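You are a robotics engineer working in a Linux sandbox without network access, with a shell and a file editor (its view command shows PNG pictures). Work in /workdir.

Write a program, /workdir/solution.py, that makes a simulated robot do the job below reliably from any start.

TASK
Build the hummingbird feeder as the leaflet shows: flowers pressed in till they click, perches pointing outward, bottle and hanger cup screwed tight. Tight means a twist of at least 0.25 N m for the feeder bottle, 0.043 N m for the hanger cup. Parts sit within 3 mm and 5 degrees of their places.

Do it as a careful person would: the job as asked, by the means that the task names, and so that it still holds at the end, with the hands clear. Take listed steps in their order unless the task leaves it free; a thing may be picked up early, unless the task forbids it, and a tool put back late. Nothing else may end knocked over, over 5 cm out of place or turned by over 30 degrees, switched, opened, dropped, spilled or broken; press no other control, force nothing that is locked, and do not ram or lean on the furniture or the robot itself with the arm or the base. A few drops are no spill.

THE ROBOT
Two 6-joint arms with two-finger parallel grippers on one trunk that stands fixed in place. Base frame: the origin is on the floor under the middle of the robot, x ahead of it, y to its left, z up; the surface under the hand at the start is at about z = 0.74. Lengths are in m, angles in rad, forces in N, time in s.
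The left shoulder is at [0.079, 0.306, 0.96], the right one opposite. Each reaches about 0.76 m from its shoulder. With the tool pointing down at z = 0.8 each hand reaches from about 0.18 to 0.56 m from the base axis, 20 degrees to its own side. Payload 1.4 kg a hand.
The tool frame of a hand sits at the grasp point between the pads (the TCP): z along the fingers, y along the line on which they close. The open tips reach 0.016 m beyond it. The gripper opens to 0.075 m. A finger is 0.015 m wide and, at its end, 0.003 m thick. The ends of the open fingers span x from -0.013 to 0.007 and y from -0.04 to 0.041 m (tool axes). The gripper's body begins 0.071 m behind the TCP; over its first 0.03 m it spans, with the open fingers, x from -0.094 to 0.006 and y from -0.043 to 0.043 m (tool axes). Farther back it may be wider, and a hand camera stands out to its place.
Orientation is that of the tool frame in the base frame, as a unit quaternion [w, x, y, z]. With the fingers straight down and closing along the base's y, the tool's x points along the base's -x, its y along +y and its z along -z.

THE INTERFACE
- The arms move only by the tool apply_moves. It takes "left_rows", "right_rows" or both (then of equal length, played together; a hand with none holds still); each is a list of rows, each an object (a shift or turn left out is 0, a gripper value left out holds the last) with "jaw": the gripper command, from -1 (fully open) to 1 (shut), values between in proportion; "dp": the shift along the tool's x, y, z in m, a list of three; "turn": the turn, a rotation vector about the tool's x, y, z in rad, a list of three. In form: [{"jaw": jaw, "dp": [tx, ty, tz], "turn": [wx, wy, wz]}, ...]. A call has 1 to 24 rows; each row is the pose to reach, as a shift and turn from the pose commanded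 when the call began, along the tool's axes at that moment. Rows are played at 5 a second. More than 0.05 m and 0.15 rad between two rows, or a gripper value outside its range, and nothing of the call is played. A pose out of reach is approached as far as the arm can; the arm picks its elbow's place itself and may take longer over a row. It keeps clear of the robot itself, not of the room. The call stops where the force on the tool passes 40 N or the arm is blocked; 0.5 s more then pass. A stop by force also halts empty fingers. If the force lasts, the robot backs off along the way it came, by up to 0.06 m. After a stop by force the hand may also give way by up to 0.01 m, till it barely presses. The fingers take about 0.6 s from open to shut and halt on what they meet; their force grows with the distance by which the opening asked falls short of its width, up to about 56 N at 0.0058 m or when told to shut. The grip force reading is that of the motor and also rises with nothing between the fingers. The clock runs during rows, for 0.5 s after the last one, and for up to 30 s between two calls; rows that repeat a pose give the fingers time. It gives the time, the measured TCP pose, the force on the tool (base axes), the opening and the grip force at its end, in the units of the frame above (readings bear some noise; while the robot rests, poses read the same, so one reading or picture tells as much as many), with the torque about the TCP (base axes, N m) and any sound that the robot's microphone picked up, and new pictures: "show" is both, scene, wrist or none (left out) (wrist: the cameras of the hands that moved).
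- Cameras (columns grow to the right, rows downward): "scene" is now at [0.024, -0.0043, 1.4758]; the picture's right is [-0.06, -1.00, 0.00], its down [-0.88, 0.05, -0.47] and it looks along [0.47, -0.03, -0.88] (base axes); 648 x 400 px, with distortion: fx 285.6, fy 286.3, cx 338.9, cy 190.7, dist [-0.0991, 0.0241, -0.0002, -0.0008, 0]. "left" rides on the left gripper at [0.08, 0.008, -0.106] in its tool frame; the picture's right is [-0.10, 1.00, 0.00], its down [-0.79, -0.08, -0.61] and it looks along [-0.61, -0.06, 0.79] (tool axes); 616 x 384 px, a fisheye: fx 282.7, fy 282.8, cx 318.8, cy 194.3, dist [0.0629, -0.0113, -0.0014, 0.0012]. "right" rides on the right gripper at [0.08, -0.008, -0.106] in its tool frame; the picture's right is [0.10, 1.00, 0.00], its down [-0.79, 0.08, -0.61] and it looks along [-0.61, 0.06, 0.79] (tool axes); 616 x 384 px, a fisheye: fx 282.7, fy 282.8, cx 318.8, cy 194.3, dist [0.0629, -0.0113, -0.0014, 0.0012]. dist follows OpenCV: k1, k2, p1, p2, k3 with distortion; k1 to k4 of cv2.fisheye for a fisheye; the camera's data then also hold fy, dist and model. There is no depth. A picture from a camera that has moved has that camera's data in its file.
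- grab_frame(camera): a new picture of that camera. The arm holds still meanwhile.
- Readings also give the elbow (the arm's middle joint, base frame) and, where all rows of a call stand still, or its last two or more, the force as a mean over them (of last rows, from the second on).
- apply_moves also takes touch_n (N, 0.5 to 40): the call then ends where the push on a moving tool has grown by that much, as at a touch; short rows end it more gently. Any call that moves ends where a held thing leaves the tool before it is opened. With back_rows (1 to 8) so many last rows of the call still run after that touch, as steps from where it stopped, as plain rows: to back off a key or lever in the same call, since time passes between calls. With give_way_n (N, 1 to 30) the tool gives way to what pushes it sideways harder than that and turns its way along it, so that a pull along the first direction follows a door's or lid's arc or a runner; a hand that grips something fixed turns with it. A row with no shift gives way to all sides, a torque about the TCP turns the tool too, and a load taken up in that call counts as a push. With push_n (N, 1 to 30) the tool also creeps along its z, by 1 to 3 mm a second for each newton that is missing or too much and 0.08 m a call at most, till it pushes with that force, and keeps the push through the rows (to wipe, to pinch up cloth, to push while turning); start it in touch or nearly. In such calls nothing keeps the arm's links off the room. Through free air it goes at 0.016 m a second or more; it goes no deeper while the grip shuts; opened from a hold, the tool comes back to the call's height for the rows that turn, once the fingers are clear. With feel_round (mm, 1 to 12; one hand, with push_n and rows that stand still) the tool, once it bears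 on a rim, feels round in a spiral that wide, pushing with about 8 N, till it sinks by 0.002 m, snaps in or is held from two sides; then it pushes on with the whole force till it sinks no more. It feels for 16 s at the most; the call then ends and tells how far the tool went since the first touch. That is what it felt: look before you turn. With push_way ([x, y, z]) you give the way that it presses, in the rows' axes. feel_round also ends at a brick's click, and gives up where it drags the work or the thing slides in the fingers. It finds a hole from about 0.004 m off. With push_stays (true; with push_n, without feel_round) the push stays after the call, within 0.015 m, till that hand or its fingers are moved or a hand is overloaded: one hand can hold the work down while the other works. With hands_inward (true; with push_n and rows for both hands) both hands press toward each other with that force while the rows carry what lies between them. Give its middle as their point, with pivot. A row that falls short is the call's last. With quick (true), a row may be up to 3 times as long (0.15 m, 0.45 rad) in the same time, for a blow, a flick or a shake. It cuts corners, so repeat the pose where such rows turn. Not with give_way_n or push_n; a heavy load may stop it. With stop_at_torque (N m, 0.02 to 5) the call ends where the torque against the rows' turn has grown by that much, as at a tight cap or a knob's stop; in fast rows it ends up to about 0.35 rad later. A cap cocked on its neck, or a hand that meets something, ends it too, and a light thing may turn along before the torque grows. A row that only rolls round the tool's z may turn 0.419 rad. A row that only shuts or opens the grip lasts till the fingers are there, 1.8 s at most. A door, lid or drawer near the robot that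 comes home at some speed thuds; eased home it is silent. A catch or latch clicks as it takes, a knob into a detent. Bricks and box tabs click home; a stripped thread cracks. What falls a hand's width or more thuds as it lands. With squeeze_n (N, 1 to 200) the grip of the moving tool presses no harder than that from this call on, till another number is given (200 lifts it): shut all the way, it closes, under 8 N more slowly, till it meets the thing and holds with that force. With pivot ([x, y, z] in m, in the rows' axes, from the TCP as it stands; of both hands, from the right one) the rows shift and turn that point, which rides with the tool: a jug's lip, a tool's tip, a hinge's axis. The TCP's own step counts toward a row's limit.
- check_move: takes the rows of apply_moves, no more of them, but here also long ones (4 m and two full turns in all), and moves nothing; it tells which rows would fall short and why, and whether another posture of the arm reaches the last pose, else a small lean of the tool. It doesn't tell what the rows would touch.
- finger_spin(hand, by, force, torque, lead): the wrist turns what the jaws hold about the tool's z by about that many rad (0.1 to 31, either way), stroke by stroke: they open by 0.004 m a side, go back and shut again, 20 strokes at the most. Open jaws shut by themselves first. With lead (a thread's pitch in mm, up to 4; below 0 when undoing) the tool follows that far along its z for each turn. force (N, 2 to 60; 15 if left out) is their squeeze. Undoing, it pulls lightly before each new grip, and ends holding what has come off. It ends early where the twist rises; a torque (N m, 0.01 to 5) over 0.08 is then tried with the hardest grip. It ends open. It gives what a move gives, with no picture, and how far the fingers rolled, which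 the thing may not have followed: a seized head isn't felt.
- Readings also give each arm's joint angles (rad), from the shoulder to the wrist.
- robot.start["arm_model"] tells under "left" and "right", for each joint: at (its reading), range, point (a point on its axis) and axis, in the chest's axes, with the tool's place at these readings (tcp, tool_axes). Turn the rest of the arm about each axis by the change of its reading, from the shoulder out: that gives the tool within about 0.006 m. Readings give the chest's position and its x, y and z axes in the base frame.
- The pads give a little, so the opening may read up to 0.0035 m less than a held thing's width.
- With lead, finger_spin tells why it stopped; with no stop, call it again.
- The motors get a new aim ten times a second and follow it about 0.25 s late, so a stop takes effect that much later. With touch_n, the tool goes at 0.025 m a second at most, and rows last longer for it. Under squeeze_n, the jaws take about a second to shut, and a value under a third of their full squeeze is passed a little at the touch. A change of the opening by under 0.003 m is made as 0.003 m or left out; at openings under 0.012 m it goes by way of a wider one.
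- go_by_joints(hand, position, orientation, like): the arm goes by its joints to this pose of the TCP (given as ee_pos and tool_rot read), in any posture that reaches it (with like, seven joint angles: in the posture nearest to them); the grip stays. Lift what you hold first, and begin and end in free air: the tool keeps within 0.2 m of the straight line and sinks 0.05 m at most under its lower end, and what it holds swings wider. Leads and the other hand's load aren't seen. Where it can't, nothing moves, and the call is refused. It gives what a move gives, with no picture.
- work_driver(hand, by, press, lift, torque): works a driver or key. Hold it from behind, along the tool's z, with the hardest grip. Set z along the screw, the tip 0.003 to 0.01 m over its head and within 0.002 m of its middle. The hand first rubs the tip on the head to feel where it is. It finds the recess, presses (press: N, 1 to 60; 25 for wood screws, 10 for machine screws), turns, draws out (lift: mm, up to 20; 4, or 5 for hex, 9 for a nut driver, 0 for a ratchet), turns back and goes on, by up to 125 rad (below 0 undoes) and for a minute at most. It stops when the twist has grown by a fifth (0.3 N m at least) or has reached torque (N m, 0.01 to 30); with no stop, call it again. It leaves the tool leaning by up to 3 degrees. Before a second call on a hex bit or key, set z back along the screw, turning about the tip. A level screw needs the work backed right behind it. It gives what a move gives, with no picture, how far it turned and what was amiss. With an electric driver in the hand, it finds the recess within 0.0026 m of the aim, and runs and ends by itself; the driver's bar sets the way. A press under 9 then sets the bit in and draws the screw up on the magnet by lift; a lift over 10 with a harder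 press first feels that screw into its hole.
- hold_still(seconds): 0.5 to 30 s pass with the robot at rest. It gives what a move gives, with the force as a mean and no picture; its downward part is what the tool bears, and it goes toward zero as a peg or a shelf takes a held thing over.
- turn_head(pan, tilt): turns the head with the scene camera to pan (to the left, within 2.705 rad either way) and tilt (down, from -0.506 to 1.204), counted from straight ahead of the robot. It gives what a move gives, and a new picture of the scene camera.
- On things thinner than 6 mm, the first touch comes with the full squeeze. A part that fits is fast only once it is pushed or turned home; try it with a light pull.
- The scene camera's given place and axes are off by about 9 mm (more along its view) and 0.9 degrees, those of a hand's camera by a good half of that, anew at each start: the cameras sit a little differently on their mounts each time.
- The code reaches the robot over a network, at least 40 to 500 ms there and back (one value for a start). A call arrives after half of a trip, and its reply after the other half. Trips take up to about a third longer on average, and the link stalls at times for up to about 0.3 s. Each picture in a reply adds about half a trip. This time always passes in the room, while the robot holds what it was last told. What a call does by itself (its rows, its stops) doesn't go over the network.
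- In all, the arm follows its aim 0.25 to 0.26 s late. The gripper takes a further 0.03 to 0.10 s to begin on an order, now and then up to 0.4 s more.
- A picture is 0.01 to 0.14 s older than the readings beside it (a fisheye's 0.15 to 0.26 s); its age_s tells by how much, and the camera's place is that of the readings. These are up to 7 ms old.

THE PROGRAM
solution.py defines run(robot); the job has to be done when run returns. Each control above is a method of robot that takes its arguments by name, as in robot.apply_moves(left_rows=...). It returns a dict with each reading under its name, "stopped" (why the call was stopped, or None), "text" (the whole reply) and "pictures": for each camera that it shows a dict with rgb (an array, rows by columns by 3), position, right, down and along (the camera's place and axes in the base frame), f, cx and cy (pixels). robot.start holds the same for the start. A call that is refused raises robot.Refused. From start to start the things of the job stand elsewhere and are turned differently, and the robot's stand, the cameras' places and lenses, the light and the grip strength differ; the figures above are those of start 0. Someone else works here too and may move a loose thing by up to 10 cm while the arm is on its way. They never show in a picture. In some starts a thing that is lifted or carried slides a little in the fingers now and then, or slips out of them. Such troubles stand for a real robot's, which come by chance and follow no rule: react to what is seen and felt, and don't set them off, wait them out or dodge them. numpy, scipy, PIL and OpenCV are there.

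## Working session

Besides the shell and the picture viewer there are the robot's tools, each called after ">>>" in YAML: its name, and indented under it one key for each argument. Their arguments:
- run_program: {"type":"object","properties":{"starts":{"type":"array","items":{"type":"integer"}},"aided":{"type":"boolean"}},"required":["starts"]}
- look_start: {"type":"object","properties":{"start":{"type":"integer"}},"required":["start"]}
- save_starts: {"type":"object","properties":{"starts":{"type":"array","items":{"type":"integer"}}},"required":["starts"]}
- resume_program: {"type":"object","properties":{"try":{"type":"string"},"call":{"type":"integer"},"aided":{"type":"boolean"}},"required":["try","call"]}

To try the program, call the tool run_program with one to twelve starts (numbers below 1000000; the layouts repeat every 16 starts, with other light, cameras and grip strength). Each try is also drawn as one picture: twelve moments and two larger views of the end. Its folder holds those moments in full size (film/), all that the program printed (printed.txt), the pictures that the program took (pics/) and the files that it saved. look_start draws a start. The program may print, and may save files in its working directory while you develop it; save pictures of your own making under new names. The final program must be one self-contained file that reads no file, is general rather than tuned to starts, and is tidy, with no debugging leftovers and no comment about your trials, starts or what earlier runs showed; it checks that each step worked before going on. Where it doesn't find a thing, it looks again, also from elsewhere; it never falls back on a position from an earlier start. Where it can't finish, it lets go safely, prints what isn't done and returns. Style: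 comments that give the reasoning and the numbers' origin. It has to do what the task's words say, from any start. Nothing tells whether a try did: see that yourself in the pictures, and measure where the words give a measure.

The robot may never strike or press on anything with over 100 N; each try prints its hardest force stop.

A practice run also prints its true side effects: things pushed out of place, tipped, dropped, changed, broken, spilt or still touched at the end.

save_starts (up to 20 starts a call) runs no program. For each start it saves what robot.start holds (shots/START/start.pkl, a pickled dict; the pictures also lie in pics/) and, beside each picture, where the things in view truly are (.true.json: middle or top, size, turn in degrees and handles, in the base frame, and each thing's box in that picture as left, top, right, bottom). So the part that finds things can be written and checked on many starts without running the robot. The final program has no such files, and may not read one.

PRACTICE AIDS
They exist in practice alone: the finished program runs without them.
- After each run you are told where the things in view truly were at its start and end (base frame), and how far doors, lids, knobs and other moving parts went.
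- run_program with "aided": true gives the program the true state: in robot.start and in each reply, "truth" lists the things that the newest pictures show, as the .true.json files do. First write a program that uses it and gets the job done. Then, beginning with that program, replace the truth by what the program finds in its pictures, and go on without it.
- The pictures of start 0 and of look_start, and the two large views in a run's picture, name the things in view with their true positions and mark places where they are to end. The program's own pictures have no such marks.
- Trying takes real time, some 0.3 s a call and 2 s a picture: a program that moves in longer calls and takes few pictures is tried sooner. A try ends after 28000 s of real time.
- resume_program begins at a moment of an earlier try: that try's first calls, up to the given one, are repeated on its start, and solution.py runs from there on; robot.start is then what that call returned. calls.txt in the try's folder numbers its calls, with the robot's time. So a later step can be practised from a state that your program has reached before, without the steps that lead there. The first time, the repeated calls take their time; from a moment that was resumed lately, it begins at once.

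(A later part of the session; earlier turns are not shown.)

```bash
cd /workdir/dev/src; cat 50_arm.py 55_kinds.py
```

```text
# ---------------------------------------------------------------- the arms

# Link lengths and joint ranges are those of robot.start["arm_model"], without its dummy third joint.
UPPER_ARM, FOREARM, WRIST, TOOL = 0.264, (0.245, 0.06), 0.074, (0.044, 0.1663)
LOWEST = np.array([-2.583, -1.536, 0.035, -1.536, 0.035, -2.059])
HIGHEST = np.array([3.019, 2.059, 3.054, 1.536, 3.107, 2.059])
# From the readings while pressing on the table: each joint's spring (N m / rad), and how far it stays
# behind its aim through friction (rad).
STIFFNESS = np.array([80, 80, 80, 10, 10, 10.0])
FRICTION = np.array([3.5, 11.5, 9, 6, 6, 5]) * 1e-3
PLAY = 0.003  # half the first joint's backlash; gravity keeps the others' to one side
# Rough link masses (link, centre, kg): only the trend of the sag matters, its size is estimated.
MASSES = ((1, (0, 0, 0.13), 1.2), (2, (0.12, 0, 0.05), 0.9), (3, (0.05, 0, 0.03), 0.45), (4, (0, 0, 0), 0.35),
          (5, (-0.03, 0, -0.1), 0.8))
DOWN = turn(Y, np.pi)
# What the error model leaves unexplained at one posture.
WOBBLE = spread(0.7 * MM, 0.004)


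def link_frames(sign, q):
    """The six link frames (the last is the tool's) over the arm's foot; sign is 1 for the right arm."""
    q = np.moveaxis(q, -1, 0)
    steps = (shift(z=0.04) @ turn(Z, sign * q[0]), shift(0.02) @ turn(Y, q[1]),
             shift(z=UPPER_ARM) @ turn(Y, q[2] - np.pi / 2), shift(FOREARM[0], 0, FOREARM[1]) @ turn(Y, q[3]),
             shift(WRIST) @ turn(Z, sign * (np.pi / 2 - q[4])),
             turn(X, sign * q[5]) @ turn(Y, np.pi / 2) @ shift(TOOL[0], 0, TOOL[1]))
    frames = [steps[0]]
    for step in steps[1:]:
        frames.append(frames[-1] @ step)
    return np.stack(frames, -3)


def joint_motions(sign, frames):
    """For each joint the motion that one rad gives (..., 6 components, 6 joints), about the frames' origin."""
    axes = np.stack([sign * frames[..., 0, :3, 2], frames[..., 1, :3, 1], frames[..., 2, :3, 1], frames[..., 3, :3, 1],
                     -sign * frames[..., 4, :3, 2], sign * frames[..., 4, :3, 0]], -2)
    return np.swapaxes(np.concatenate([np.cross(frames[..., :3, 3][..., [0, 1, 2, 3, 4, 4], :], axes), axes], -1), -1, -2)


def joints_for(sign, pose):
    """Inverse kinematics, elbow up; NaN where the arm is too short."""
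    wrist = apply(pose, np.array([-TOOL[0], 0, -TOOL[1]]))[..., 0, :]
    swing = np.arctan2(wrist[..., 1], wrist[..., 0])
    local = turn(Z, -swing) @ pose
    yaw, pitch = np.arcsin(np.clip(local[..., 1, 2], -1, 1)), np.arctan2(-local[..., 2, 2], local[..., 0, 2])
    out = np.hypot(wrist[..., 0], wrist[..., 1]) - 0.02 - WRIST * np.cos(pitch)
    up = wrist[..., 2] - 0.04 + WRIST * np.sin(pitch)
    span, fore = np.hypot(out, up), np.hypot(*FOREARM)
    with np.errstate(invalid="ignore"):
        shoulder = np.arctan2(out, up) - np.arccos((UPPER_ARM ** 2 + span ** 2 - fore ** 2) / (2 * UPPER_ARM * span))
        elbow = np.arccos((span ** 2 - UPPER_ARM ** 2 - fore ** 2) / (2 * UPPER_ARM * fore))
    elbow = elbow + np.arctan2(FOREARM[1], FOREARM[0])
    roll = turn(Z, -yaw) @ turn(Y, -pitch) @ local
    return np.stack([sign * swing, shoulder, elbow, (pitch - shoulder - elbow + 1.5 * np.pi) % (2 * np.pi) - np.pi,
                     np.pi / 2 - sign * yaw, sign * np.arctan2(roll[..., 2, 1], roll[..., 1, 1])], -1)


def leeway(q):
    """How far (rad) a posture is from a joint's end, a straight elbow or the wrist's gimbal lock."""
    low, high = LOWEST + [0, 0, 0.45, 0, 0.15, 0], HIGHEST - [0, 0, 0, 0, 0.15, 0]
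    return np.nan_to_num(np.minimum(q - low, high - q).min(-1), nan=-9)


class Joints(Node):
    """The chain from foot to tool.  Estimated for each joint: offset, sag under load, backlash."""

    def __init__(self, belief, foot, sign):
        # Offsets (rad), sag (rad / N m), backlash (rad) and the first joint's play, from fits to many views.
        usual = np.r_[np.zeros(6), 0, 0.4, 1.2, 3, 2, 2, 0, 0, 0, 2, 1, 0, 2.5] * 1e-3
        super().__init__(belief, foot, usual, np.r_[25, 15, 15, 35, 25, 35, 0, 0.5, 1.2, 2.5, 2.5, 2.5, 0, 0, 0, 2, 2, 1.5, 1.2] * 1e-3)
        self.sign, self.read, self.play, self.known = sign, np.zeros(6), 0.0, (None, None, None, None)

    def causes(self, q):
        """(..., 6, 19): what each estimated quantity adds to each joint's angle at these readings."""
        frames = link_frames(self.sign, q)
        motions, load = joint_motions(self.sign, frames), np.zeros(q.shape)
        for link, centre, mass in MASSES:
            place = apply(frames[..., link, :, :], np.array(centre))[..., 0, :]
            rise = motions[..., 2, :] + motions[..., 3, :] * place[..., 1:2] - motions[..., 4, :] * place[..., :1]
            load -= 9.8 * mass * rise * (np.arange(6) <= link)
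        eye = np.eye(6) + 0 * q[..., None]
        return np.concatenate([eye, eye * load[..., None], eye * np.tanh(load / 0.05)[..., None],
                               -eye[..., :1] * self.play_at(q)[..., None, None]], -1)

    def play_at(self, q):
        return np.clip(self.play + (q[..., 0] - self.read[0]) / PLAY, -1, 1)

    def frames(self, q):
        return self.parent.pose() @ link_frames(self.sign, q + self.causes(q) @ self.value)

    def pose(self):
        inputs = (self.read, self.value, self.parent.value)
        if any(new is not old for new, old in zip(inputs, self.known)):
            self.known = inputs + (self.frames(self.read)[5],)
        return self.known[3]

    def motions(self):
        return joint_motions(self.sign, self.frames(self.read)) @ self.causes(self.read)

    def drift(self):
        return self.value - self.prior

    def step(self, change):
        self.value = self.value + change


def camera_pose(picture):
    u, _, v = np.linalg.svd(np.c_[picture["right"], picture["down"], picture["along"]])
    return frame(u @ v, picture["position"])


def eased(count):
    t = np.arange(1, count + 1) / count
    return t * t * (3 - 2 * t)


class Arm:
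    """One arm: where its hand truly is, and moves that allow for its soft, sticky joints."""

    def __init__(self, robot, belief, side):
        self.robot, self.side, self.sign = robot, side, 1 if side == "right" else -1
        self.origin = shift(0.06, -0.3 * self.sign, 0.92)
        self.foot = Node(belief, None, self.origin, spread(2 * MM, (0.012, 0.02, 0.001)))
        self.joints = Joints(belief, self.foot, self.sign)
        self.hand = Node(belief, self.joints, np.eye(4), WOBBLE)
        self.held, self.span, self.jaw, self.heard = None, 0.0, FULL_OPENING, ""
        self.note(robot.start)
        self.aim, self.lags = self.q, np.array([-FRICTION, FRICTION])
        picture = robot.start["pictures"][side]
        self.camera = Node(belief, self.hand, inverse(self.read_pose(self.q)) @ camera_pose(picture),
                           spread((4 * MM, 4 * MM, 10 * MM), 0.01))
        self.cast = colour_cast(picture["rgb"])

    @property
    def q(self):
        return self.joints.read

    def pose(self):
        return self.hand.pose()

    def read_pose(self, q):
        return self.origin @ link_frames(self.sign, q)[..., 5, :, :]

    def note(self, reply):
        """Take in a reply's readings.  The position is the steadiest of them, so it refines the angles."""
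        q = np.delete(reply[self.side + "_joint angles"], 2)
        told = frame(Rotation.from_quat(np.roll(reply[self.side + "_tool_rot"], -1)).as_matrix(), reply[self.side + "_ee_pos"])
        frames = self.origin @ link_frames(self.sign, q)
        weights = 1 / spread(0.12 * MM, 0.001)
        rows = weights[:, None] * (adjoint(inverse(frames[5])) @ joint_motions(self.sign, frames))
        q = q + np.linalg.solve(rows.T @ rows + np.eye(6) / 0.0006 ** 2, rows.T @ (weights * to_twist(inverse(frames[5]) @ told)))
        # The unexplained error belongs to a posture: it fades as the arm moves on, and a new one comes.
        keep = np.exp(-abs(q - self.q).max() / 0.4)
        covariance = self.hand.belief.covariance
        covariance[self.hand.slot] *= keep
        covariance[:, self.hand.slot] *= keep
        self.hand.loosen(WOBBLE * np.sqrt(1.03 - keep ** 2))
        self.hand.value = self.hand.prior = from_twist(keep * to_twist(self.hand.value))
        self.joints.play, self.joints.read = self.joints.play_at(q), q
        self.width = reply[self.side + "_width"]
        self.heard += reply.get("text", "")

    def solve(self, poses):
        """The readings at which the hand truly has these poses."""
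        true = joints_for(self.sign, inverse(self.foot.pose()) @ poses)
        q = true - self.joints.value[:6]
        good = leeway(q) > -0.1
        for _ in range(2):
            q[good] = true[good] - self.joints.causes(q[good]) @ self.joints.value
        return q

    def solve_near(self, poses):
        """The same close to the present posture, where the hand's present error holds too."""
        return self.solve(poses @ inverse(self.hand.value))

    def rows(self, aims):
        twists, last = to_twist(inverse(self.read_pose(self.aim)) @ self.read_pose(aims)), np.zeros(3)
        for twist in twists:  # past half a turn, a rotation vector has to run on and not flip
            twist[3:] = last = min(twist[3:], twist[3:] - 2 * np.pi * unit(twist[3:]), key=lambda way: np.linalg.norm(way - last))
        return {self.side + "_rows": [{"dp": t[:3].tolist(), "turn": t[3:].tolist(), "jaw": 1 - 2 * self.jaw / FULL_OPENING}
                                      for t in twists]}

    def allowed(self, corners):
        """Whether the robot, which keeps clear of itself, would go through these postures."""
        postures = np.vstack([np.linspace(a, b, 24 // len(corners) + 1)[1:] for a, b in zip([self.q] + corners, corners)])
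        try:
            return "short" not in self.robot.check_move(**self.rows(postures))["text"]
        except self.robot.Refused:
            return True  # too long to be checked in one go; play notices a row that falls short

    def play(self, aims, **options):
        """Send the joints' aims as rows.  Raises Failed if the robot stops or falls short on the way."""
        for some in np.array_split(aims, (len(aims) + 19) // 20):
            reply = self.robot.apply_moves(**self.rows(some), **options)
            self.note(reply)
            self.aim = some[-1]
            if reply["stopped"] or "out of reach" in reply["text"]:
                self.take_aim()
                raise Failed(f"the {self.side} arm stopped: {reply['stopped'] or 'out of reach'}")

    def take_aim(self):
        """After a stop the robot's commanded pose is unknown: command the present one outright."""
        for _ in range(4):
            self.aim, pose = self.q, self.read_pose(self.q)
            try:
                return self.note(self.robot.go_by_joints(
                    hand=self.side, position=pose[:3, 3].tolist(), like=np.insert(self.q, 2, 0).tolist(),
                    orientation=np.roll(Rotation.from_matrix(pose[:3, :3]).as_quat(), 1).tolist()))
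            except self.robot.Refused:  # too near the robot itself: up and away from it first
                away = pose[:3, :3].T @ [0.006, -0.004 * self.sign, 0.01]
                self.note(self.robot.apply_moves(**{self.side + "_rows": [{"dp": away.tolist()}]}))

    def learn_lags(self, before, sure):
        """Joints that have just come to rest from a free move show by how much they stay behind their aim."""
        moved, lag = self.q - before, np.clip(self.aim - self.q, -2 * FRICTION, 2 * FRICTION)
        for row, way in enumerate((-1, 1)):
            self.lags[row] += 0.25 * (lag - self.lags[row]) * ((way * moved > 0.004) & (way * sure > 0.99) & (way * lag > 0))

    def lead(self, ways):
        """What to add to the joints' aims so that they arrive, moving these ways (-1 to 1)."""
        return self.lags.mean(0) + ways * (self.lags[1] - self.lags[0]) / 2

    def spaced(self, aims):
        """The aims, with more between them wherever a step would pass a row's limits (0.05 m, 0.15 rad)."""
        out, last = [], self.aim
        for aim in aims:
            step = to_twist(inverse(self.read_pose(last)) @ self.read_pose(aim))
            count = int(max(np.linalg.norm(step[:3]) / 0.044, np.linalg.norm(step[3:]) / 0.135)) + 1
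            out += list(np.linspace(last, aim, count + 1)[1:])
            last = aim
        return np.array(out)

    def leading(self, postures):
        """Aims for these postures, each joint's leading by its friction in the way that it moves; and the last ways."""
        ways = np.clip((self.aim - self.q - self.lead(0)) / (self.lead(1) - self.lead(0)), -1, 1)
        aims, last = [], self.q
        for q in postures:
            ways = np.clip(ways + (q - last) / 0.001, -1, 1)
            aims.append(q + self.lead(ways))
            last = q
        return np.array(aims + aims[-1:]), ways

    def follow(self, postures):
        start, (aims, ways) = self.q, self.leading(postures)
        self.play(self.spaced(aims))
        self.learn_lags(start, ways)

    def winding(self, postures, point, force, torque=np.zeros(3)):
        """How far each joint's aim has to lead for the hand to exert this force at a point, and this torque."""
        return np.r_[force, torque + np.cross(point, force)] @ joint_motions(self.sign, self.joints.frames(postures)) / STIFFNESS

    def exerted(self, point):
        """The force at a point and the torque about it that the springs now exert, give or take their friction."""
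        wrench = np.linalg.solve(joint_motions(self.sign, self.joints.frames(self.q)).T, STIFFNESS * (self.aim - self.q))
        return wrench[:3], wrench[3:] - np.cross(point, wrench[:3])

    def settle(self, held, target, allowed, tries=5):
        """Bring a frame that rides on the hand to a target, within what is allowed along and about its axes.

        The big joints stick and then jump by 2 mm or so, so the wrist makes the last, small corrections.
        """
        extra = np.zeros(6)
        for _ in range(tries):
            pose = self.pose() @ held
            miss = to_twist(inverse(pose) @ target) / allowed
            if abs(miss).max() < 1:
                return True
            rows = adjoint(inverse(pose)) @ joint_motions(self.sign, self.joints.frames(self.q)) / allowed[:, None]
            for moving in (np.arange(6) > 2, np.ones(6, bool)):
                some = rows * moving
                step = np.linalg.solve(some.T @ some + np.eye(6) / 0.02 ** 2, some.T @ miss)
                if abs(rows @ step - miss).max() < 0.7:
                    break
            way, before = np.sign(step) * (abs(step) > 0.001), self.q
            extra = np.where(extra * way > 0, extra, 0)
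            aim = self.q + step * abs(way) + self.lead(way) + extra
            self.play(self.spaced([(self.aim + aim) / 2, aim, aim]))
            extra += np.where(abs(self.q - before) < 0.3 * abs(step), way * 0.25 * FRICTION, 0)
        return abs(to_twist(inverse(self.pose() @ held) @ target) / allowed).max() < 1

    def travel(self, corners):
        """Straight in joint space from corner to corner, slowing at each so that the lag cuts none."""
        postures, last = [], self.q
        for q in corners:
            poses = self.read_pose(np.linspace(last, q, 9))
            steps = to_twist(inverse(poses[:-1]) @ poses[1:])
            count = 12 * max(np.linalg.norm(steps[:, :3], axis=1).max() / 0.04, np.linalg.norm(steps[:, 3:], axis=1).max() / 0.13)
            postures += list(last + eased(int(count) + 2)[:, None] * (q - last))
            last = q
        self.follow(postures)

    def line_to(self, pose, count):
        start = self.pose()
        return self.solve_near(start @ from_twist(eased(count)[:, None] * to_twist(inverse(start) @ pose)))

    def glide(self, pose, pace=0.008):
        """In a straight line, at about that many m a row."""
        step = to_twist(inverse(self.pose()) @ pose)
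        postures = self.line_to(pose, int(max(np.linalg.norm(step[:3]) / pace, np.linalg.norm(step[3:]) / 0.07)) + 2)
        if leeway(postures).min() < -0.02:
            raise Failed(f"the {self.side} arm cannot reach that far")
        self.follow(postures)

    def relax(self):
        """Aim where the joints are, so that they press on nothing."""
        aim = self.q + self.lead(0)
        self.play(self.spaced([(self.aim + aim) / 2, aim]))

    def press(self, point, force):
        """Push with a force at a point of the hand, building it up over a second."""
        aim = self.q + self.lead(0) + self.winding(self.q, point, force)
        try:
            self.play(self.spaced(self.aim + eased(5)[:, None] * (aim - self.aim)))
        except Failed:
            pass  # a hard push counts as a blocked arm; what it has done shows in the part

    def set_jaw(self, opening, **options):
        self.jaw = float(np.clip(opening, 0, FULL_OPENING))
        self.play(self.aim[None], **options)

    def view(self):
        return View(self.robot.grab_frame(camera=self.side)["pictures"][self.side], self.camera, self.cast)


def finger_spheres():
    """(x, y from the pad's plane, z, radius) of spheres that fill one finger."""
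    out = []
    for z in (14, 11, 8, 4, 0, -5, -10, -16, -23, -31, -41, -53):
        x, inner, outer = (np.interp(z, FINGER[:, 0], FINGER[:, k]) for k in (1, 2, 3))
        r = (outer - inner) / 2
        count = int((FINGER_EDGE - x - 2 * r) / max(1.6 * r, 3.2)) + 2
        out += [(along, inner + r, z, r) for along in np.linspace(x + r, FINGER_EDGE - r, count)]
    return np.array(out) * MM


FINGER_SPHERES = finger_spheres()
# Finger slide, roll housing and camera with its stalk (tool frame), and the links (link, x, z, radius), in mm.
BODY_SPHERES = np.array([(x, y, -84, 20) for x in (-80, -56, -32, -8) for y in (-30, 0, 30)]
                        + [(-44, 0, z, 37) for z in (-115, -145, -175, -200)]
                        + [(10, 0, -122, 16), (35, 0, -124, 14), (60, 0, -122, 14), (88, 0, -118, 27)]) * MM
LINK_SPHERES = ([(1, 0, z, 50) for z in (130, 200, 264)] + [(2, x, 60, 48) for x in (40, 90, 140, 190, 245)]
                + [(3, 37, 20, 48), (3, 74, 35, 48)])


def hand_spheres(opening):
    finger = FINGER_SPHERES + [0, opening / 2, 0, 0]
    return np.vstack([finger, finger * [1, -1, 1, 1], BODY_SPHERES])


def arm_spheres(frames, opening):
    """Centres (..., n, 3) and radii of spheres round the whole arm."""
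    hand = hand_spheres(opening)
    links = [apply(frames[..., link, :, :], np.array([x, 0, z]) * MM) for link, x, z, _ in LINK_SPHERES]
    return (np.concatenate([apply(frames[..., 5, :, :], hand[:, :3])] + links, -2),
            np.r_[hand[:, 3], [r * MM for *_, r in LINK_SPHERES]])


def gaps(centres, radii, other_centres, other_radii):
    """For each of the first spheres, the gap to the nearest of the others."""
    squares = (centres ** 2).sum(-1)[..., None] + (other_centres ** 2).sum(-1) - 2 * centres @ other_centres.T
    return (np.sqrt(np.maximum(squares, 0)) - other_radii).min(-1) - radii


# ---------------------------------------------------------------- the kinds of things, and how to hold them

class Grips:
    """Hand poses in a part's frame, with the width between the pads and whether they do for mounting."""

    def __init__(self, shape, spots):
        """spots: (middle between the pads, turns of the closing line y, width, mm from the fingertips, mounts)."""
        poses, widths, mounts = [], [], []
        for middle, turns, width, inset, mount in spots:
            some = combos(shift(*np.multiply(middle, MM)), turns, turn(Y, circle(24)), turn(Z, [0, np.pi]),
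                          shift(z=(inset - FINGER[-1, 0]) * MM))
            some = some[self.gap(shape, some, (width + 5) * MM) > 1.5 * MM]
            poses.append(some)
            widths += [width * MM] * len(some)
            mounts.append(-some[:, 2, 2] > mount)
        self.poses, self.widths, self.mounts = np.concatenate(poses), np.array(widths), np.concatenate(mounts)
        # How near the fingers pass the part itself as they come, wide open or barely.
        self.gaps = [[self.gap(shape, pose @ shift(z=[0, -0.01, -0.02]), width + wider).min()
                      for pose, width in zip(self.poses, self.widths)] for wider in (16 * MM, 9 * MM)]
        self.gaps = np.array(self.gaps)

    @staticmethod
    def gap(shape, poses, opening):
        hand = hand_spheres(opening)
        return (shape.distance(apply(poses, hand[:, :3]), 0.05) - hand[:, 3]).min(1)


class Kind:
    """period: the turn about z after which it looks the same.  tumbles: the orientations to try when it may
    lie any way.  level: it normally stands flat."""

    def __init__(self, name, shape, colour, period, tumbles=None, level=False, spots=(), squeeze=25, screwed=False):
        self.name, self.shape, self.colour, self.period = name, shape, colour, period
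        self.tumbles, self.level, self.squeeze, self.screwed = tumbles, level, squeeze, screwed
        self.grips = Grips(shape, spots) if spots else None


def half_turn(count):
    return turn(Z, circle(count, np.pi))


# A grip mounts its part if the fingers point down the part's axis at least this well (a cosine).
# What is to be screwed has to be held straight from behind.
SLANTED, STRAIGHT, NEVER = 0.49, 0.999, 2
BASIN = Kind("basin", basin_shape(), CLEAR, 2 * np.pi / 3, level=True,
             spots=[((x, y, 15), turn(Z, angle), 16.6, 5.5, NEVER) for (x, y), angle in zip(on_thirds(SOCKET_CIRCLE + 3), THIRDS)])
COVER = Kind("cover", cover_shape(), RED, 2 * np.pi / 3, all_turns(120, 4, 2 * np.pi / 3), level=True,
             spots=[((0, 0, z), half_turn(9), 46.6, 5.5, SLANTED) for z in (12, 14.5)])
FLOWER = Kind("flower", flower_shape(), YELLOW, np.pi / 3, all_turns(100, 2, np.pi / 3),
              spots=[((0, 0, 20), half_turn(3), 22.9, 4.5, SLANTED), ((0, 0, 5), half_turn(6), 7.4, 5, NEVER)])
PERCH = Kind("perch", perch_shape(), GREEN, 2 * np.pi, all_turns(150, 20),
             spots=[((0, 0, 28), half_turn(1), 13.1, 6, SLANTED), ((2, 0, 31), half_turn(1), 13.1, 4.5, SLANTED),
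                    ((0, 0, 8), half_turn(2), 10.1, 5, NEVER), ((22, 0, 25), half_turn(1), 5, 5, NEVER),
                    ((31, 0, 25), turn(X, np.pi / 2), 5, 6, NEVER)])
BOTTLE = Kind("bottle", bottle_shape(), RED, 0, all_turns(500, 1), squeeze=45, screwed=True,
              spots=[((0, 0, z), half_turn(4), 55, 10, mount) for z, mount in ((42, NEVER), (56, NEVER), (80, NEVER), (108, STRAIGHT))])
CUP = Kind("hanger cup", cup_shape(), COPPER, np.pi, all_turns(180, 3, np.pi), squeeze=15, screwed=True,
           spots=[((0, 0, 24), half_turn(6), 45.2, 6, STRAIGHT), ((0, 0, 5.5), half_turn(6), 18.8, 5, NEVER),
                  ((0, 0, 49), half_turn(1), 3.2, 8, NEVER)])
# The boards that the parts came on are only known as obstacles.
BOARDS = [Kind("bottle rack", rack_shape(), BOARD, 2 * np.pi, level=True),
          Kind("flower board", flower_board_shape(), BOARD, np.pi, level=True),
          Kind("perch board", perch_board_shape(), BOARD, 2 * np.pi, level=True)]
# The gripper's body and roll housing, as far as they hide things from the other camera.
HAND_BODY = Shape([(prism(oblong(-94, 6, -43, 43), -101, -57), NOTHING), (prism(ring(32, 10, (-44, 0)), -200, -100), NOTHING)])

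# How far a thing may have shifted unseen: standing flat, lying any way, in the fingers, mounted.
SLACK_LEVEL, SLACK_LOOSE = spread((0.02, 0.02, 0), (0, 0, 0.2)), spread(0.008, 0.15)
SLACK_HELD, SLACK_MOUNTED = spread(3 * MM, 0.15), spread(2.5 * MM, 0.1)


class Thing(Node):
    def __init__(self, belief, kind):
        super().__init__(belief, None, np.eye(4), np.zeros(6))
        self.kind, self.shape, self.known, self.slack, self.failed = kind, kind.shape, False, SLACK_LOOSE, []

    def put(self, parent, pose, deviation, slack):
        seen = np.r_[np.ones(5), self.kind.period > 0]  # no picture shows a round thing's turn about its axis
        self.reset(parent, pose if parent is None else inverse(parent.pose()) @ pose, deviation * seen)
        self.known, self.slack = True, slack

    def lose(self):
        self.put(None, self.pose(), SLACK_LOOSE, SLACK_LOOSE)
        self.known = False

    def stand(self, pose, doubt):
        """Level on the table at this place and heading."""
        pose = shift(pose[0, 3], pose[1, 3], TABLE) @ turn(Z, np.arctan2(pose[1, 0], pose[0, 0]))
        self.put(None, pose, spread((doubt, doubt, 1 * MM), (0.003, 0.003, doubt / 0.04)), SLACK_LEVEL)

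    def trouble(self, arm):
        """An added cost for each grip: those like one that has failed are tried last."""
        poses = self.kind.grips.poses
        return sum((3 * ramp(angle_between(poses, pick.grip), 0.7, 0) for pick in self.failed if pick.arm is arm), np.zeros(len(poses)))

    def middle(self):
        return apply(self.pose(), self.shape.centre)[0]
```

```bash
cd /workdir/dev/src; cat 60_scene.py 70_motion.py
```

```text
# ---------------------------------------------------------------- what is where

def support(count):
    """The share of an outline that was found; a few points alone prove little."""
    return count[0] / (count[1] + 4)


def evidence(covariance, normal, gradient):
    """The log likelihood, but for a constant, of a measurement under a prior."""
    blend = np.eye(6) + covariance @ normal
    return (gradient @ np.linalg.solve(blend, covariance @ gradient) - np.linalg.slogdet(blend)[1]) / 2


class Fit:
    """A shape, with all that is mounted on it, laid on its edges in a view."""

    def __init__(self, view, members, others, pose, prior, reaches):
        start = pose
        for reach in reaches:
            self.measured = [pose @ local for _, local in members]
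            own = [(shape, where) for (shape, _), where in zip(members, self.measured)]
            self.terms = [view.measure(shape, where, others + own, reach) for shape, where in own]
            normal, gradient, self.count = (sum(values) for values in zip(*self.terms))
            axes = adjoint(pose)
            self.normal, drift = axes.T @ normal @ axes, to_twist(inverse(start) @ pose)
            change = np.linalg.solve(np.eye(6) + prior @ self.normal, prior @ (axes.T @ gradient + self.normal @ drift))
            pose = pose @ from_twist(change - drift)
        self.pose, self.support = pose, support(self.count)


MOVED, ANYWHERE = 0.13, 0.3  # how far a thing is sought: others move things by up to 0.1 m
NARROW, WIDE = (5, 4, 3, 2, 2), (12, 10, 8, 6, 4, 3, 2, 2)  # how far (px) edges are sought, step by step


class Scene:
    """Both arms and all things in one estimate, and its update from pictures."""

    def __init__(self, robot):
        self.robot, self.belief, self.chance = robot, Belief(), np.random.default_rng(0)
        self.left, self.right = self.arms = [Arm(robot, self.belief, side) for side in ("left", "right")]
        self.things = [Thing(self.belief, kind) for kind in [BASIN, COVER, BOTTLE, CUP] + [FLOWER, PERCH] * 3 + BOARDS]
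        self.basin, self.cover, self.bottle, self.cup = self.things[:4]
        picture = robot.turn_head(pan=0.0, tilt=1.0)["pictures"]["scene"]  # straight ahead shows the whole table
        self.head = Node(self.belief, None, camera_pose(picture), spread((5 * MM, 5 * MM, 9 * MM), 0.012))

    def other(self, arm):
        return self.right if arm is self.left else self.left

    def family(self, thing):
        return [thing] + [part for part in self.things if part.known and part.parent is thing]

    def members(self, thing):
        back = inverse(thing.pose())
        return [(part.shape, back @ part.pose()) for part in self.family(thing)]

    def bodies(self, without):
        return ([(thing.shape, thing.pose()) for thing in self.things if thing.known and thing not in without]
                + [(shape, arm.pose()) for arm in self.arms if arm.hand not in without
                   for shape in (fingers_shape(arm.width), HAND_BODY)])

    def known_points(self, without, spacing=3 * MM):
        clouds = [apply(thing.pose(), thing.shape.skin(spacing)[0]) for thing in self.things
                  if thing.known and thing not in without and thing.kind.colour != BOARD]
        return np.vstack(clouds + [np.zeros((0, 3))])

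    def relative(self, node, other):
        """How a node's pose as seen from another changes with the estimated quantities, in its own axes."""
        return adjoint(inverse(node.pose())) @ (node.jacobian() - other.jacobian())

    def doubt(self, node, other):
        rows = self.relative(node, other)
        return rows @ self.belief.covariance @ rows.T

    def linearised(self, view, nodes, fit):
        """A fit as normal equations for all estimated quantities."""
        normal, gradient = 0, 0
        for node, measured, (node_normal, node_gradient, _) in zip(nodes, fit.measured, fit.terms):
            own, rows = adjoint(measured), self.relative(node, view.camera)
            weight = own.T @ node_normal @ own
            miss = to_twist(inverse(measured) @ view.pose @ inverse(view.camera.pose()) @ node.pose())
            normal, gradient = normal + rows.T @ weight @ rows, gradient + rows.T @ (own.T @ node_gradient - weight @ miss)
        return normal, gradient

    def update(self, view, nodes, fit):
        for _ in range(3):
            covariance = self.belief.step(*self.linearised(view, nodes, fit))
        self.belief.accept(covariance)
        view.pose = view.camera.pose()

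    def see_fingers(self, arm, view):
        """The fingers' outline ties the camera to the hand.  Tells whether it was found."""
        fingers, prior = [(fingers_shape(arm.width), np.eye(4))], self.doubt(arm.hand, arm.camera)
        # The camera may be farther off its place than edges are sought, most of all along its view.
        starts = view.pose @ combos(shift([0, -0.006, 0.006]), shift(y=[0, -0.006, 0.006]), shift(z=[0, -0.012, 0.012]))
        fit = max((Fit(view, fingers, [], start @ inverse(view.pose) @ arm.pose(), prior, (8, 6, 4, 3, 2, 2)) for start in starts),
                  key=lambda fit: fit.support)
        if fit.support > 0.55:
            self.update(view, [arm.hand], fit)
        return fit.support > 0.55

    def rematch(self, view, thing, reach):
        """Poses near the believed one, shifted and turned on the table, that suit the colours in a view."""
        spacing = 0.7 * match_cell(thing.shape.radius)
        skins = [(apply(local, shape.skin(spacing)[0]), shape.skin(spacing)[1]) for shape, local in self.members(thing)]
        turns = turn(Z, np.arange(-55, 61 if reach < ANYWHERE else 301, 5) * DEG) @ frame(thing.pose()[:3, :3])
        return match_poses([view], np.vstack([s[0] for s in skins]), np.concatenate([s[1] for s in skins]), turns,
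                           thing.middle(), reach, (0,) if thing.slack is SLACK_LEVEL else (0, 0.008), 3,
                           self.known_points(self.family(thing)))

    def observe(self, view, thing, reach=MOVED):
        """Update the estimate with a thing's outline in a view.  Tells whether it was found.

        If it is not where it should be, it is sought as far as it may have slid or, by reach, been moved.
        """
        view.pose = view.camera.pose()
        family, members, pose = self.family(thing), self.members(thing), thing.pose()
        others, tight, slack = self.bodies(family), self.doubt(thing, view.camera), np.diag(thing.slack ** 2)
        sure = 0.5 if thing.kind is BOTTLE else 0.62  # reflections break up the bottle's outline
        fit = Fit(view, members, others, pose, tight, NARROW)
        if fit.support < sure + 0.15 and reach:
            starts = [pose]
            if fit.support < sure and thing.parent is None:
                starts += self.rematch(view, thing, reach)
            elif fit.support < sure:
                starts += list(pose @ from_twist(1.5 * np.vstack([np.eye(6), -np.eye(6)])[[0, 1, 2, 3, 4, 6, 7, 8, 9, 10]] * thing.slack))
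            for start in starts:
                wide = Fit(view, members, others, start, tight + slack, WIDE)
                if wide.support > fit.support + 0.06:
                    fit = wide
                if fit.support > sure + 0.15:
                    break
        if fit.support < sure - 0.15:
            return False
        miss = fit.normal @ to_twist(inverse(pose) @ fit.pose)
        moved = evidence(tight + slack, fit.normal, miss) > evidence(tight, fit.normal, miss) + 3
        if moved and fit.support < sure - 0.05:
            return False
        if moved and thing.slack is SLACK_LEVEL:
            thing.stand(fit.pose, 0.02)
        elif moved:
            thing.put(thing.parent, fit.pose, thing.slack, thing.slack)
        self.update(view, family, fit)
        if thing.slack is SLACK_LOOSE:
            self.ground(thing)
        return True

    def ground(self, thing):
        """A loose part that is found near the table's top, or under it, rests on it."""
        points = apply(thing.pose(), thing.shape.vertices)
        lowest = points[points[:, 2].argmin()]
        miss = TABLE - lowest[2]
        if miss > -3 * MM:
            row = np.r_[Z, np.cross(lowest, Z)] @ thing.jacobian() / (1.5 * MM)
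            self.belief.accept(self.belief.step(np.outer(row, row), row * miss / (1.5 * MM)))

    def identify(self, views, place, things):
        """Which of these unplaced things lies at a place, and how.  The arm is still at the last view."""
        tried = []
        for thing in {thing.kind: thing for thing in things}.values():
            kind = thing.kind
            points, colours = kind.shape.skin(0.7 * match_cell(kind.shape.radius))
            level = turn(Z, circle(round(kind.period / (3 * DEG)), kind.period)) if kind.level else None
            for turns in (level, kind.tumbles):
                if turns is None or (kind.level and turns is not level and tried[-1][0] > 0.55):
                    continue
                flat = turns is level
                # Both views together tell most, but only where the arm's error is the same in both.
                poses = [pose for some, heights in ((views, (0, 0.005, 0.01)), (views[:1], (0,)), (views[1:], (0,)))
                         for pose in match_poses(some, points, colours, turns, place, 0.02 + 0.7 * kind.shape.radius,
                                                 (0,) if flat else heights, 2 if flat else 4, self.known_points(()))]
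                fits = [self.judge(views, kind.shape, pose, flat) + (thing, flat) for pose in poses]
                tried.append(max(fits, key=lambda entry: entry[0]))
        score, pose, thing, flat = max(tried, key=lambda entry: entry[0])
        for twist in self.chance.normal(0, spread(2 * MM, 0.18), (12, 6)):  # out of a false minimum
            if 0.4 < score < 0.82 and not flat:
                start = pose @ shift(*thing.shape.centre) @ from_twist(twist) @ shift(*-thing.shape.centre)
                score, pose = max((score, pose), self.judge(views, thing.shape, start, flat), key=lambda entry: entry[0])
        if score < (0.48 if thing.kind.colour == BOARD or thing.kind is BOTTLE else 0.6):
            return None
        if thing.kind is BOTTLE:  # it is eight-sided and lies on one of its flats
            pose = pose @ turn(Z, np.arctan2(pose[2, 1], pose[2, 0]))
        if flat:
            thing.stand(pose, 3 * MM)
        else:
            thing.put(None, pose, spread(3 * MM, 0.1), SLACK_LOOSE)
        self.observe(views[-1], thing, 0)
        return thing

    def judge(self, views, shape, pose, flat):
        """A guessed pose refined on the views in turn, each of which may be off by its own error; and its support."""
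        members, others, counts = [(shape, np.eye(4))], self.bodies(()), []
        doubt = prior = np.diag((spread((0.01, 0.01, 2 * MM), (0.005, 0.005, 0.1)) if flat else spread(8 * MM, 0.25)) ** 2)
        for view, reaches in zip(views * 2, (WIDE, WIDE, WIDE[2:], WIDE[2:])):
            fit = Fit(view, members, others, pose, doubt, reaches)
            doubt = np.linalg.inv(np.linalg.inv(prior) + fit.normal) + np.diag(spread(2.5 * MM, 0.01) ** 2)
            pose, counts = fit.pose, counts + [fit.count]
            if len(counts) == 2 and max(map(support, counts)) < 0.3:
                break
        return support(sum(counts[-2:])), pose


# ---------------------------------------------------------------- paths

DECK = (0.145, 0.41, 0.925)  # the robot's own deck, from the head camera: front, half width, top
SHY = 0.025  # by check_move, the robot keeps its arms this far from the deck's front
ROOM = 0.02  # clearance sought on free paths: the arm runs up to 0.01 m off its aim
WALL_YS = np.arange(-0.7, 0.6, 0.02)


def from_deck(points):
    return np.linalg.norm(np.maximum(np.stack([points[..., 0], abs(points[..., 1]), points[..., 2]], -1) - DECK, 0), axis=-1)


def from_refusal(arm, postures, opening):
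    """How far the arm, by its readings, stays from where the robot stops it before the deck."""
    centres, radii = arm_spheres(arm.origin @ link_frames(arm.sign, postures), opening)
    return (from_deck(centres - SHY * X) - radii).min(-1)


class Motion(Scene):
    """Clearances, routes, and places to look from."""

    def __init__(self, robot):
        super().__init__(robot)
        self.wall, self.edge = np.full(len(WALL_YS), 9.0), 0.0  # x of the leaflets' feet and the table's near edge
        self.wary = 0.045  # the arms' bulk keeps this much farther from the leaflets; less once they are calibrated

    def clearance(self, centres, radii, without=(), limit=ROOM, table=True):
        """The least gap from each set of spheres (..., n, 3) to the room and the things that nobody holds."""
        x, y, z = np.moveaxis(centres, -1, 0)
        lean = np.minimum(0.25 * (z - TABLE), 0.055) - self.wary * ramp(radii, 0.003, 0.01)
        wall = np.hypot(np.maximum(np.interp(y, WALL_YS, self.wall) + lean - x, 0), np.maximum(z - TABLE - 0.27, 0))
        # Brushing the table does no harm, so it counts as 2 mm farther away.
        gap = np.minimum(np.minimum(z - TABLE + 2 * MM if table else 1, np.minimum(wall, from_deck(centres))) - radii, limit)
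        radii = np.broadcast_to(radii, gap.shape)
        for thing in self.things:
            if thing.known and thing not in without and all(thing is not arm.held for arm in self.arms):
                near = np.linalg.norm(centres - thing.middle(), axis=-1) < thing.shape.radius + radii + limit
                for some in (near & (radii < 0.008), near & (radii >= 0.008)):
                    if some.any():
                        reach = limit + radii[some].max()
                        distance = thing.shape.distance(apply(inverse(thing.pose()), centres[some]), reach)
                        gap[some] = np.minimum(gap[some], distance - radii[some])
        return gap.min(-1)

    def spheres(self, arm, postures, opening=None):
        """Spheres round the arm and what it holds."""
        frames = arm.joints.frames(postures)
        centres, radii = arm_spheres(frames, arm.width if opening is None else opening)
        if arm.held:
            points = apply(arm.held.value, arm.held.shape.skin(8 * MM)[0])
            centres = np.concatenate([centres, apply(frames[..., 5, :, :], points)], -2)
            radii = np.r_[radii, np.full(len(points), 2 * MM)]
        return centres, radii

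    def room(self, arm, postures, elbow_room=0.0):
        """The arm's clearance in these postures; the other arm counts as nearer by elbow_room."""
        centres, radii = self.spheres(arm, postures)
        other_centres, other_radii = self.spheres(self.other(arm), self.other(arm).q)
        apart = np.array([gaps(some, radii, other_centres, other_radii).min() for some in centres])
        return np.min([self.clearance(centres, radii), apart - elbow_room, from_refusal(arm, postures, arm.width)], 0)

    def free(self, arm, corners, ends):
        """Whether a path keeps its distance; near its ends it only has to gain on their own clearance."""
        legs = [np.linspace(a, b, int(abs(b - a).max() / 0.045) + 2) for a, b in zip(corners, corners[1:])]
        postures = np.vstack(legs)
        places = arm.read_pose(postures)[:, :3, 3]
        needed = np.minimum(*(gap - 2 * MM + 0.15 * np.linalg.norm(places - places[k], axis=1) for k, gap in zip((0, -1), ends)))
        needed = np.minimum(needed, 0.9 * ROOM)
        return all((self.room(arm, postures[k::3]) >= needed[k::3]).all() for k in range(min(3, len(postures))))

    def route(self, arm, goal, then=()):
        """Corners of a free path to a posture, or None: straight, over the top, or by a random detour.

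        then: postures that the robot also has to allow, straight on from there.
        """
        ends = self.room(arm, np.array([arm.q, goal]))
        poses = arm.joints.frames(np.array([arm.q, goal]))[:, 5]
        lifts = shift([0, -0.03, -0.07], 0, [0.04, 0.08, 0.1])
        raised = [[[]] + [[q] for q in arm.solve(np.vstack([lifts @ pose, pose @ shift(z=[-0.045])])) if leeway(q) > 0] for pose in poses]
        # Far from its ends a path stays high if it can, as something may have been moved under it.
        far = np.linalg.norm(poses[0, :2, 3] - poses[1, :2, 3]) > 0.08
        low = (poses[:, 2, 3] < TABLE + 0.085) & far
        ways = [a + b for a, b in sorted(((a, b) for a in raised[0] for b in raised[1]),
                                         key=lambda way: (np.array([len(way[0]), len(way[1])]) != low).sum())]
        for _ in range(40):
            detour = (arm.q + goal) / 2 + self.chance.normal([0, -0.25, 0, 0, 0, 0], 0.3)
            if leeway(detour) > 0:
                ways.append(raised[0][self.chance.integers(len(raised[0]))] + [detour] + raised[1][self.chance.integers(len(raised[1]))])
        free = (way + [goal] for way in ways if self.free(arm, [arm.q] + way + [goal], ends))
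        return next((way for way in islice(free, 3) if arm.allowed(way + list(then))), None)

    def go(self, arm, goal, then=()):
        corners = self.route(arm, goal, then)
        if corners is None:
            raise Failed(f"the {arm.side} arm finds no free way")
        arm.travel(corners)

    def park(self, *arms):
        """To the side, out of the other arm's way and the head camera's sight."""
        for arm in arms:
            goal = arm.solve((shift(0.24, -0.47 * arm.sign, 0.96) @ turn(Z, -0.5 * arm.sign) @ DOWN)[None])[0]
            if abs(goal - arm.q).max() > 0.1:
                self.go(arm, goal)

    def make_room(self, arm, point):
        if np.linalg.norm(self.other(arm).pose()[:2, 3] - point[:2]) < 0.4:
            self.park(self.other(arm))

    def look(self, arm, *where, **how):
        self.post(arm, *where, **how)
        return arm.view()

    def post(self, arm, point, unlike=(), distance=0.16, height=0.03, without=()):
        """Take the arm's camera near a point, from a direction unlike the given ones.

        height: the hand stays that far above the table, for things not yet known.
        """
        turns = combos(turn(Z, circle(12)), turn(Y, np.array([10, -15, -35]) * DEG), turn(X, np.array([-25, 0, 25]) * DEG), DOWN)
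        # Above the picture's middle, so that the fingers stay short of the point and do not hide it.
        aims = [np.array([0, -np.sin(up), np.cos(up)]) * distance * k for up in (0.15, 0.32, 0.48) for k in (1, 1.15, 1.35, 1.6)]
        poses = shift(*point) @ combos(turns, shift(*-apply(arm.camera.value, np.array(aims)).T))
        postures = arm.solve(poses)
        eyes = (poses @ arm.camera.value)[:, :3, 3]
        ways = unit(point - eyes)
        cost = (np.linalg.norm(point - eyes, axis=1) / 0.04 + 0.6 * np.linalg.norm(postures - arm.q, axis=1)
                + 4 * ramp(ways[:, 2], -0.5, -0.2) + sum(4 * ramp(ways @ way, 0.5, 1.0) for way in unlike))
        good = np.flatnonzero((leeway(postures) > 0.1) & (poses[:, 2, 3] > TABLE + height + 0.02))
        other = self.spheres(self.other(arm), self.other(arm).q)
        for some in np.array_split(good[np.argsort(cost[good])], len(good) // 20 + 1):
            sight = point - ways[some, None] * np.arange(0.03, 0.13, 0.008)[:, None]
            seen = np.minimum(self.clearance(sight, 0.0, without), gaps(sight, 0.0, *other).min(-1)) > 6 * MM
            for k in some[seen]:
                corners = self.room(arm, postures[k][None], 0.025)[0] > 0.8 * ROOM and self.route(arm, postures[k])
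                if corners:
                    return arm.travel(corners)
        raise Failed(f"the {arm.side} arm finds no place to look from")
```

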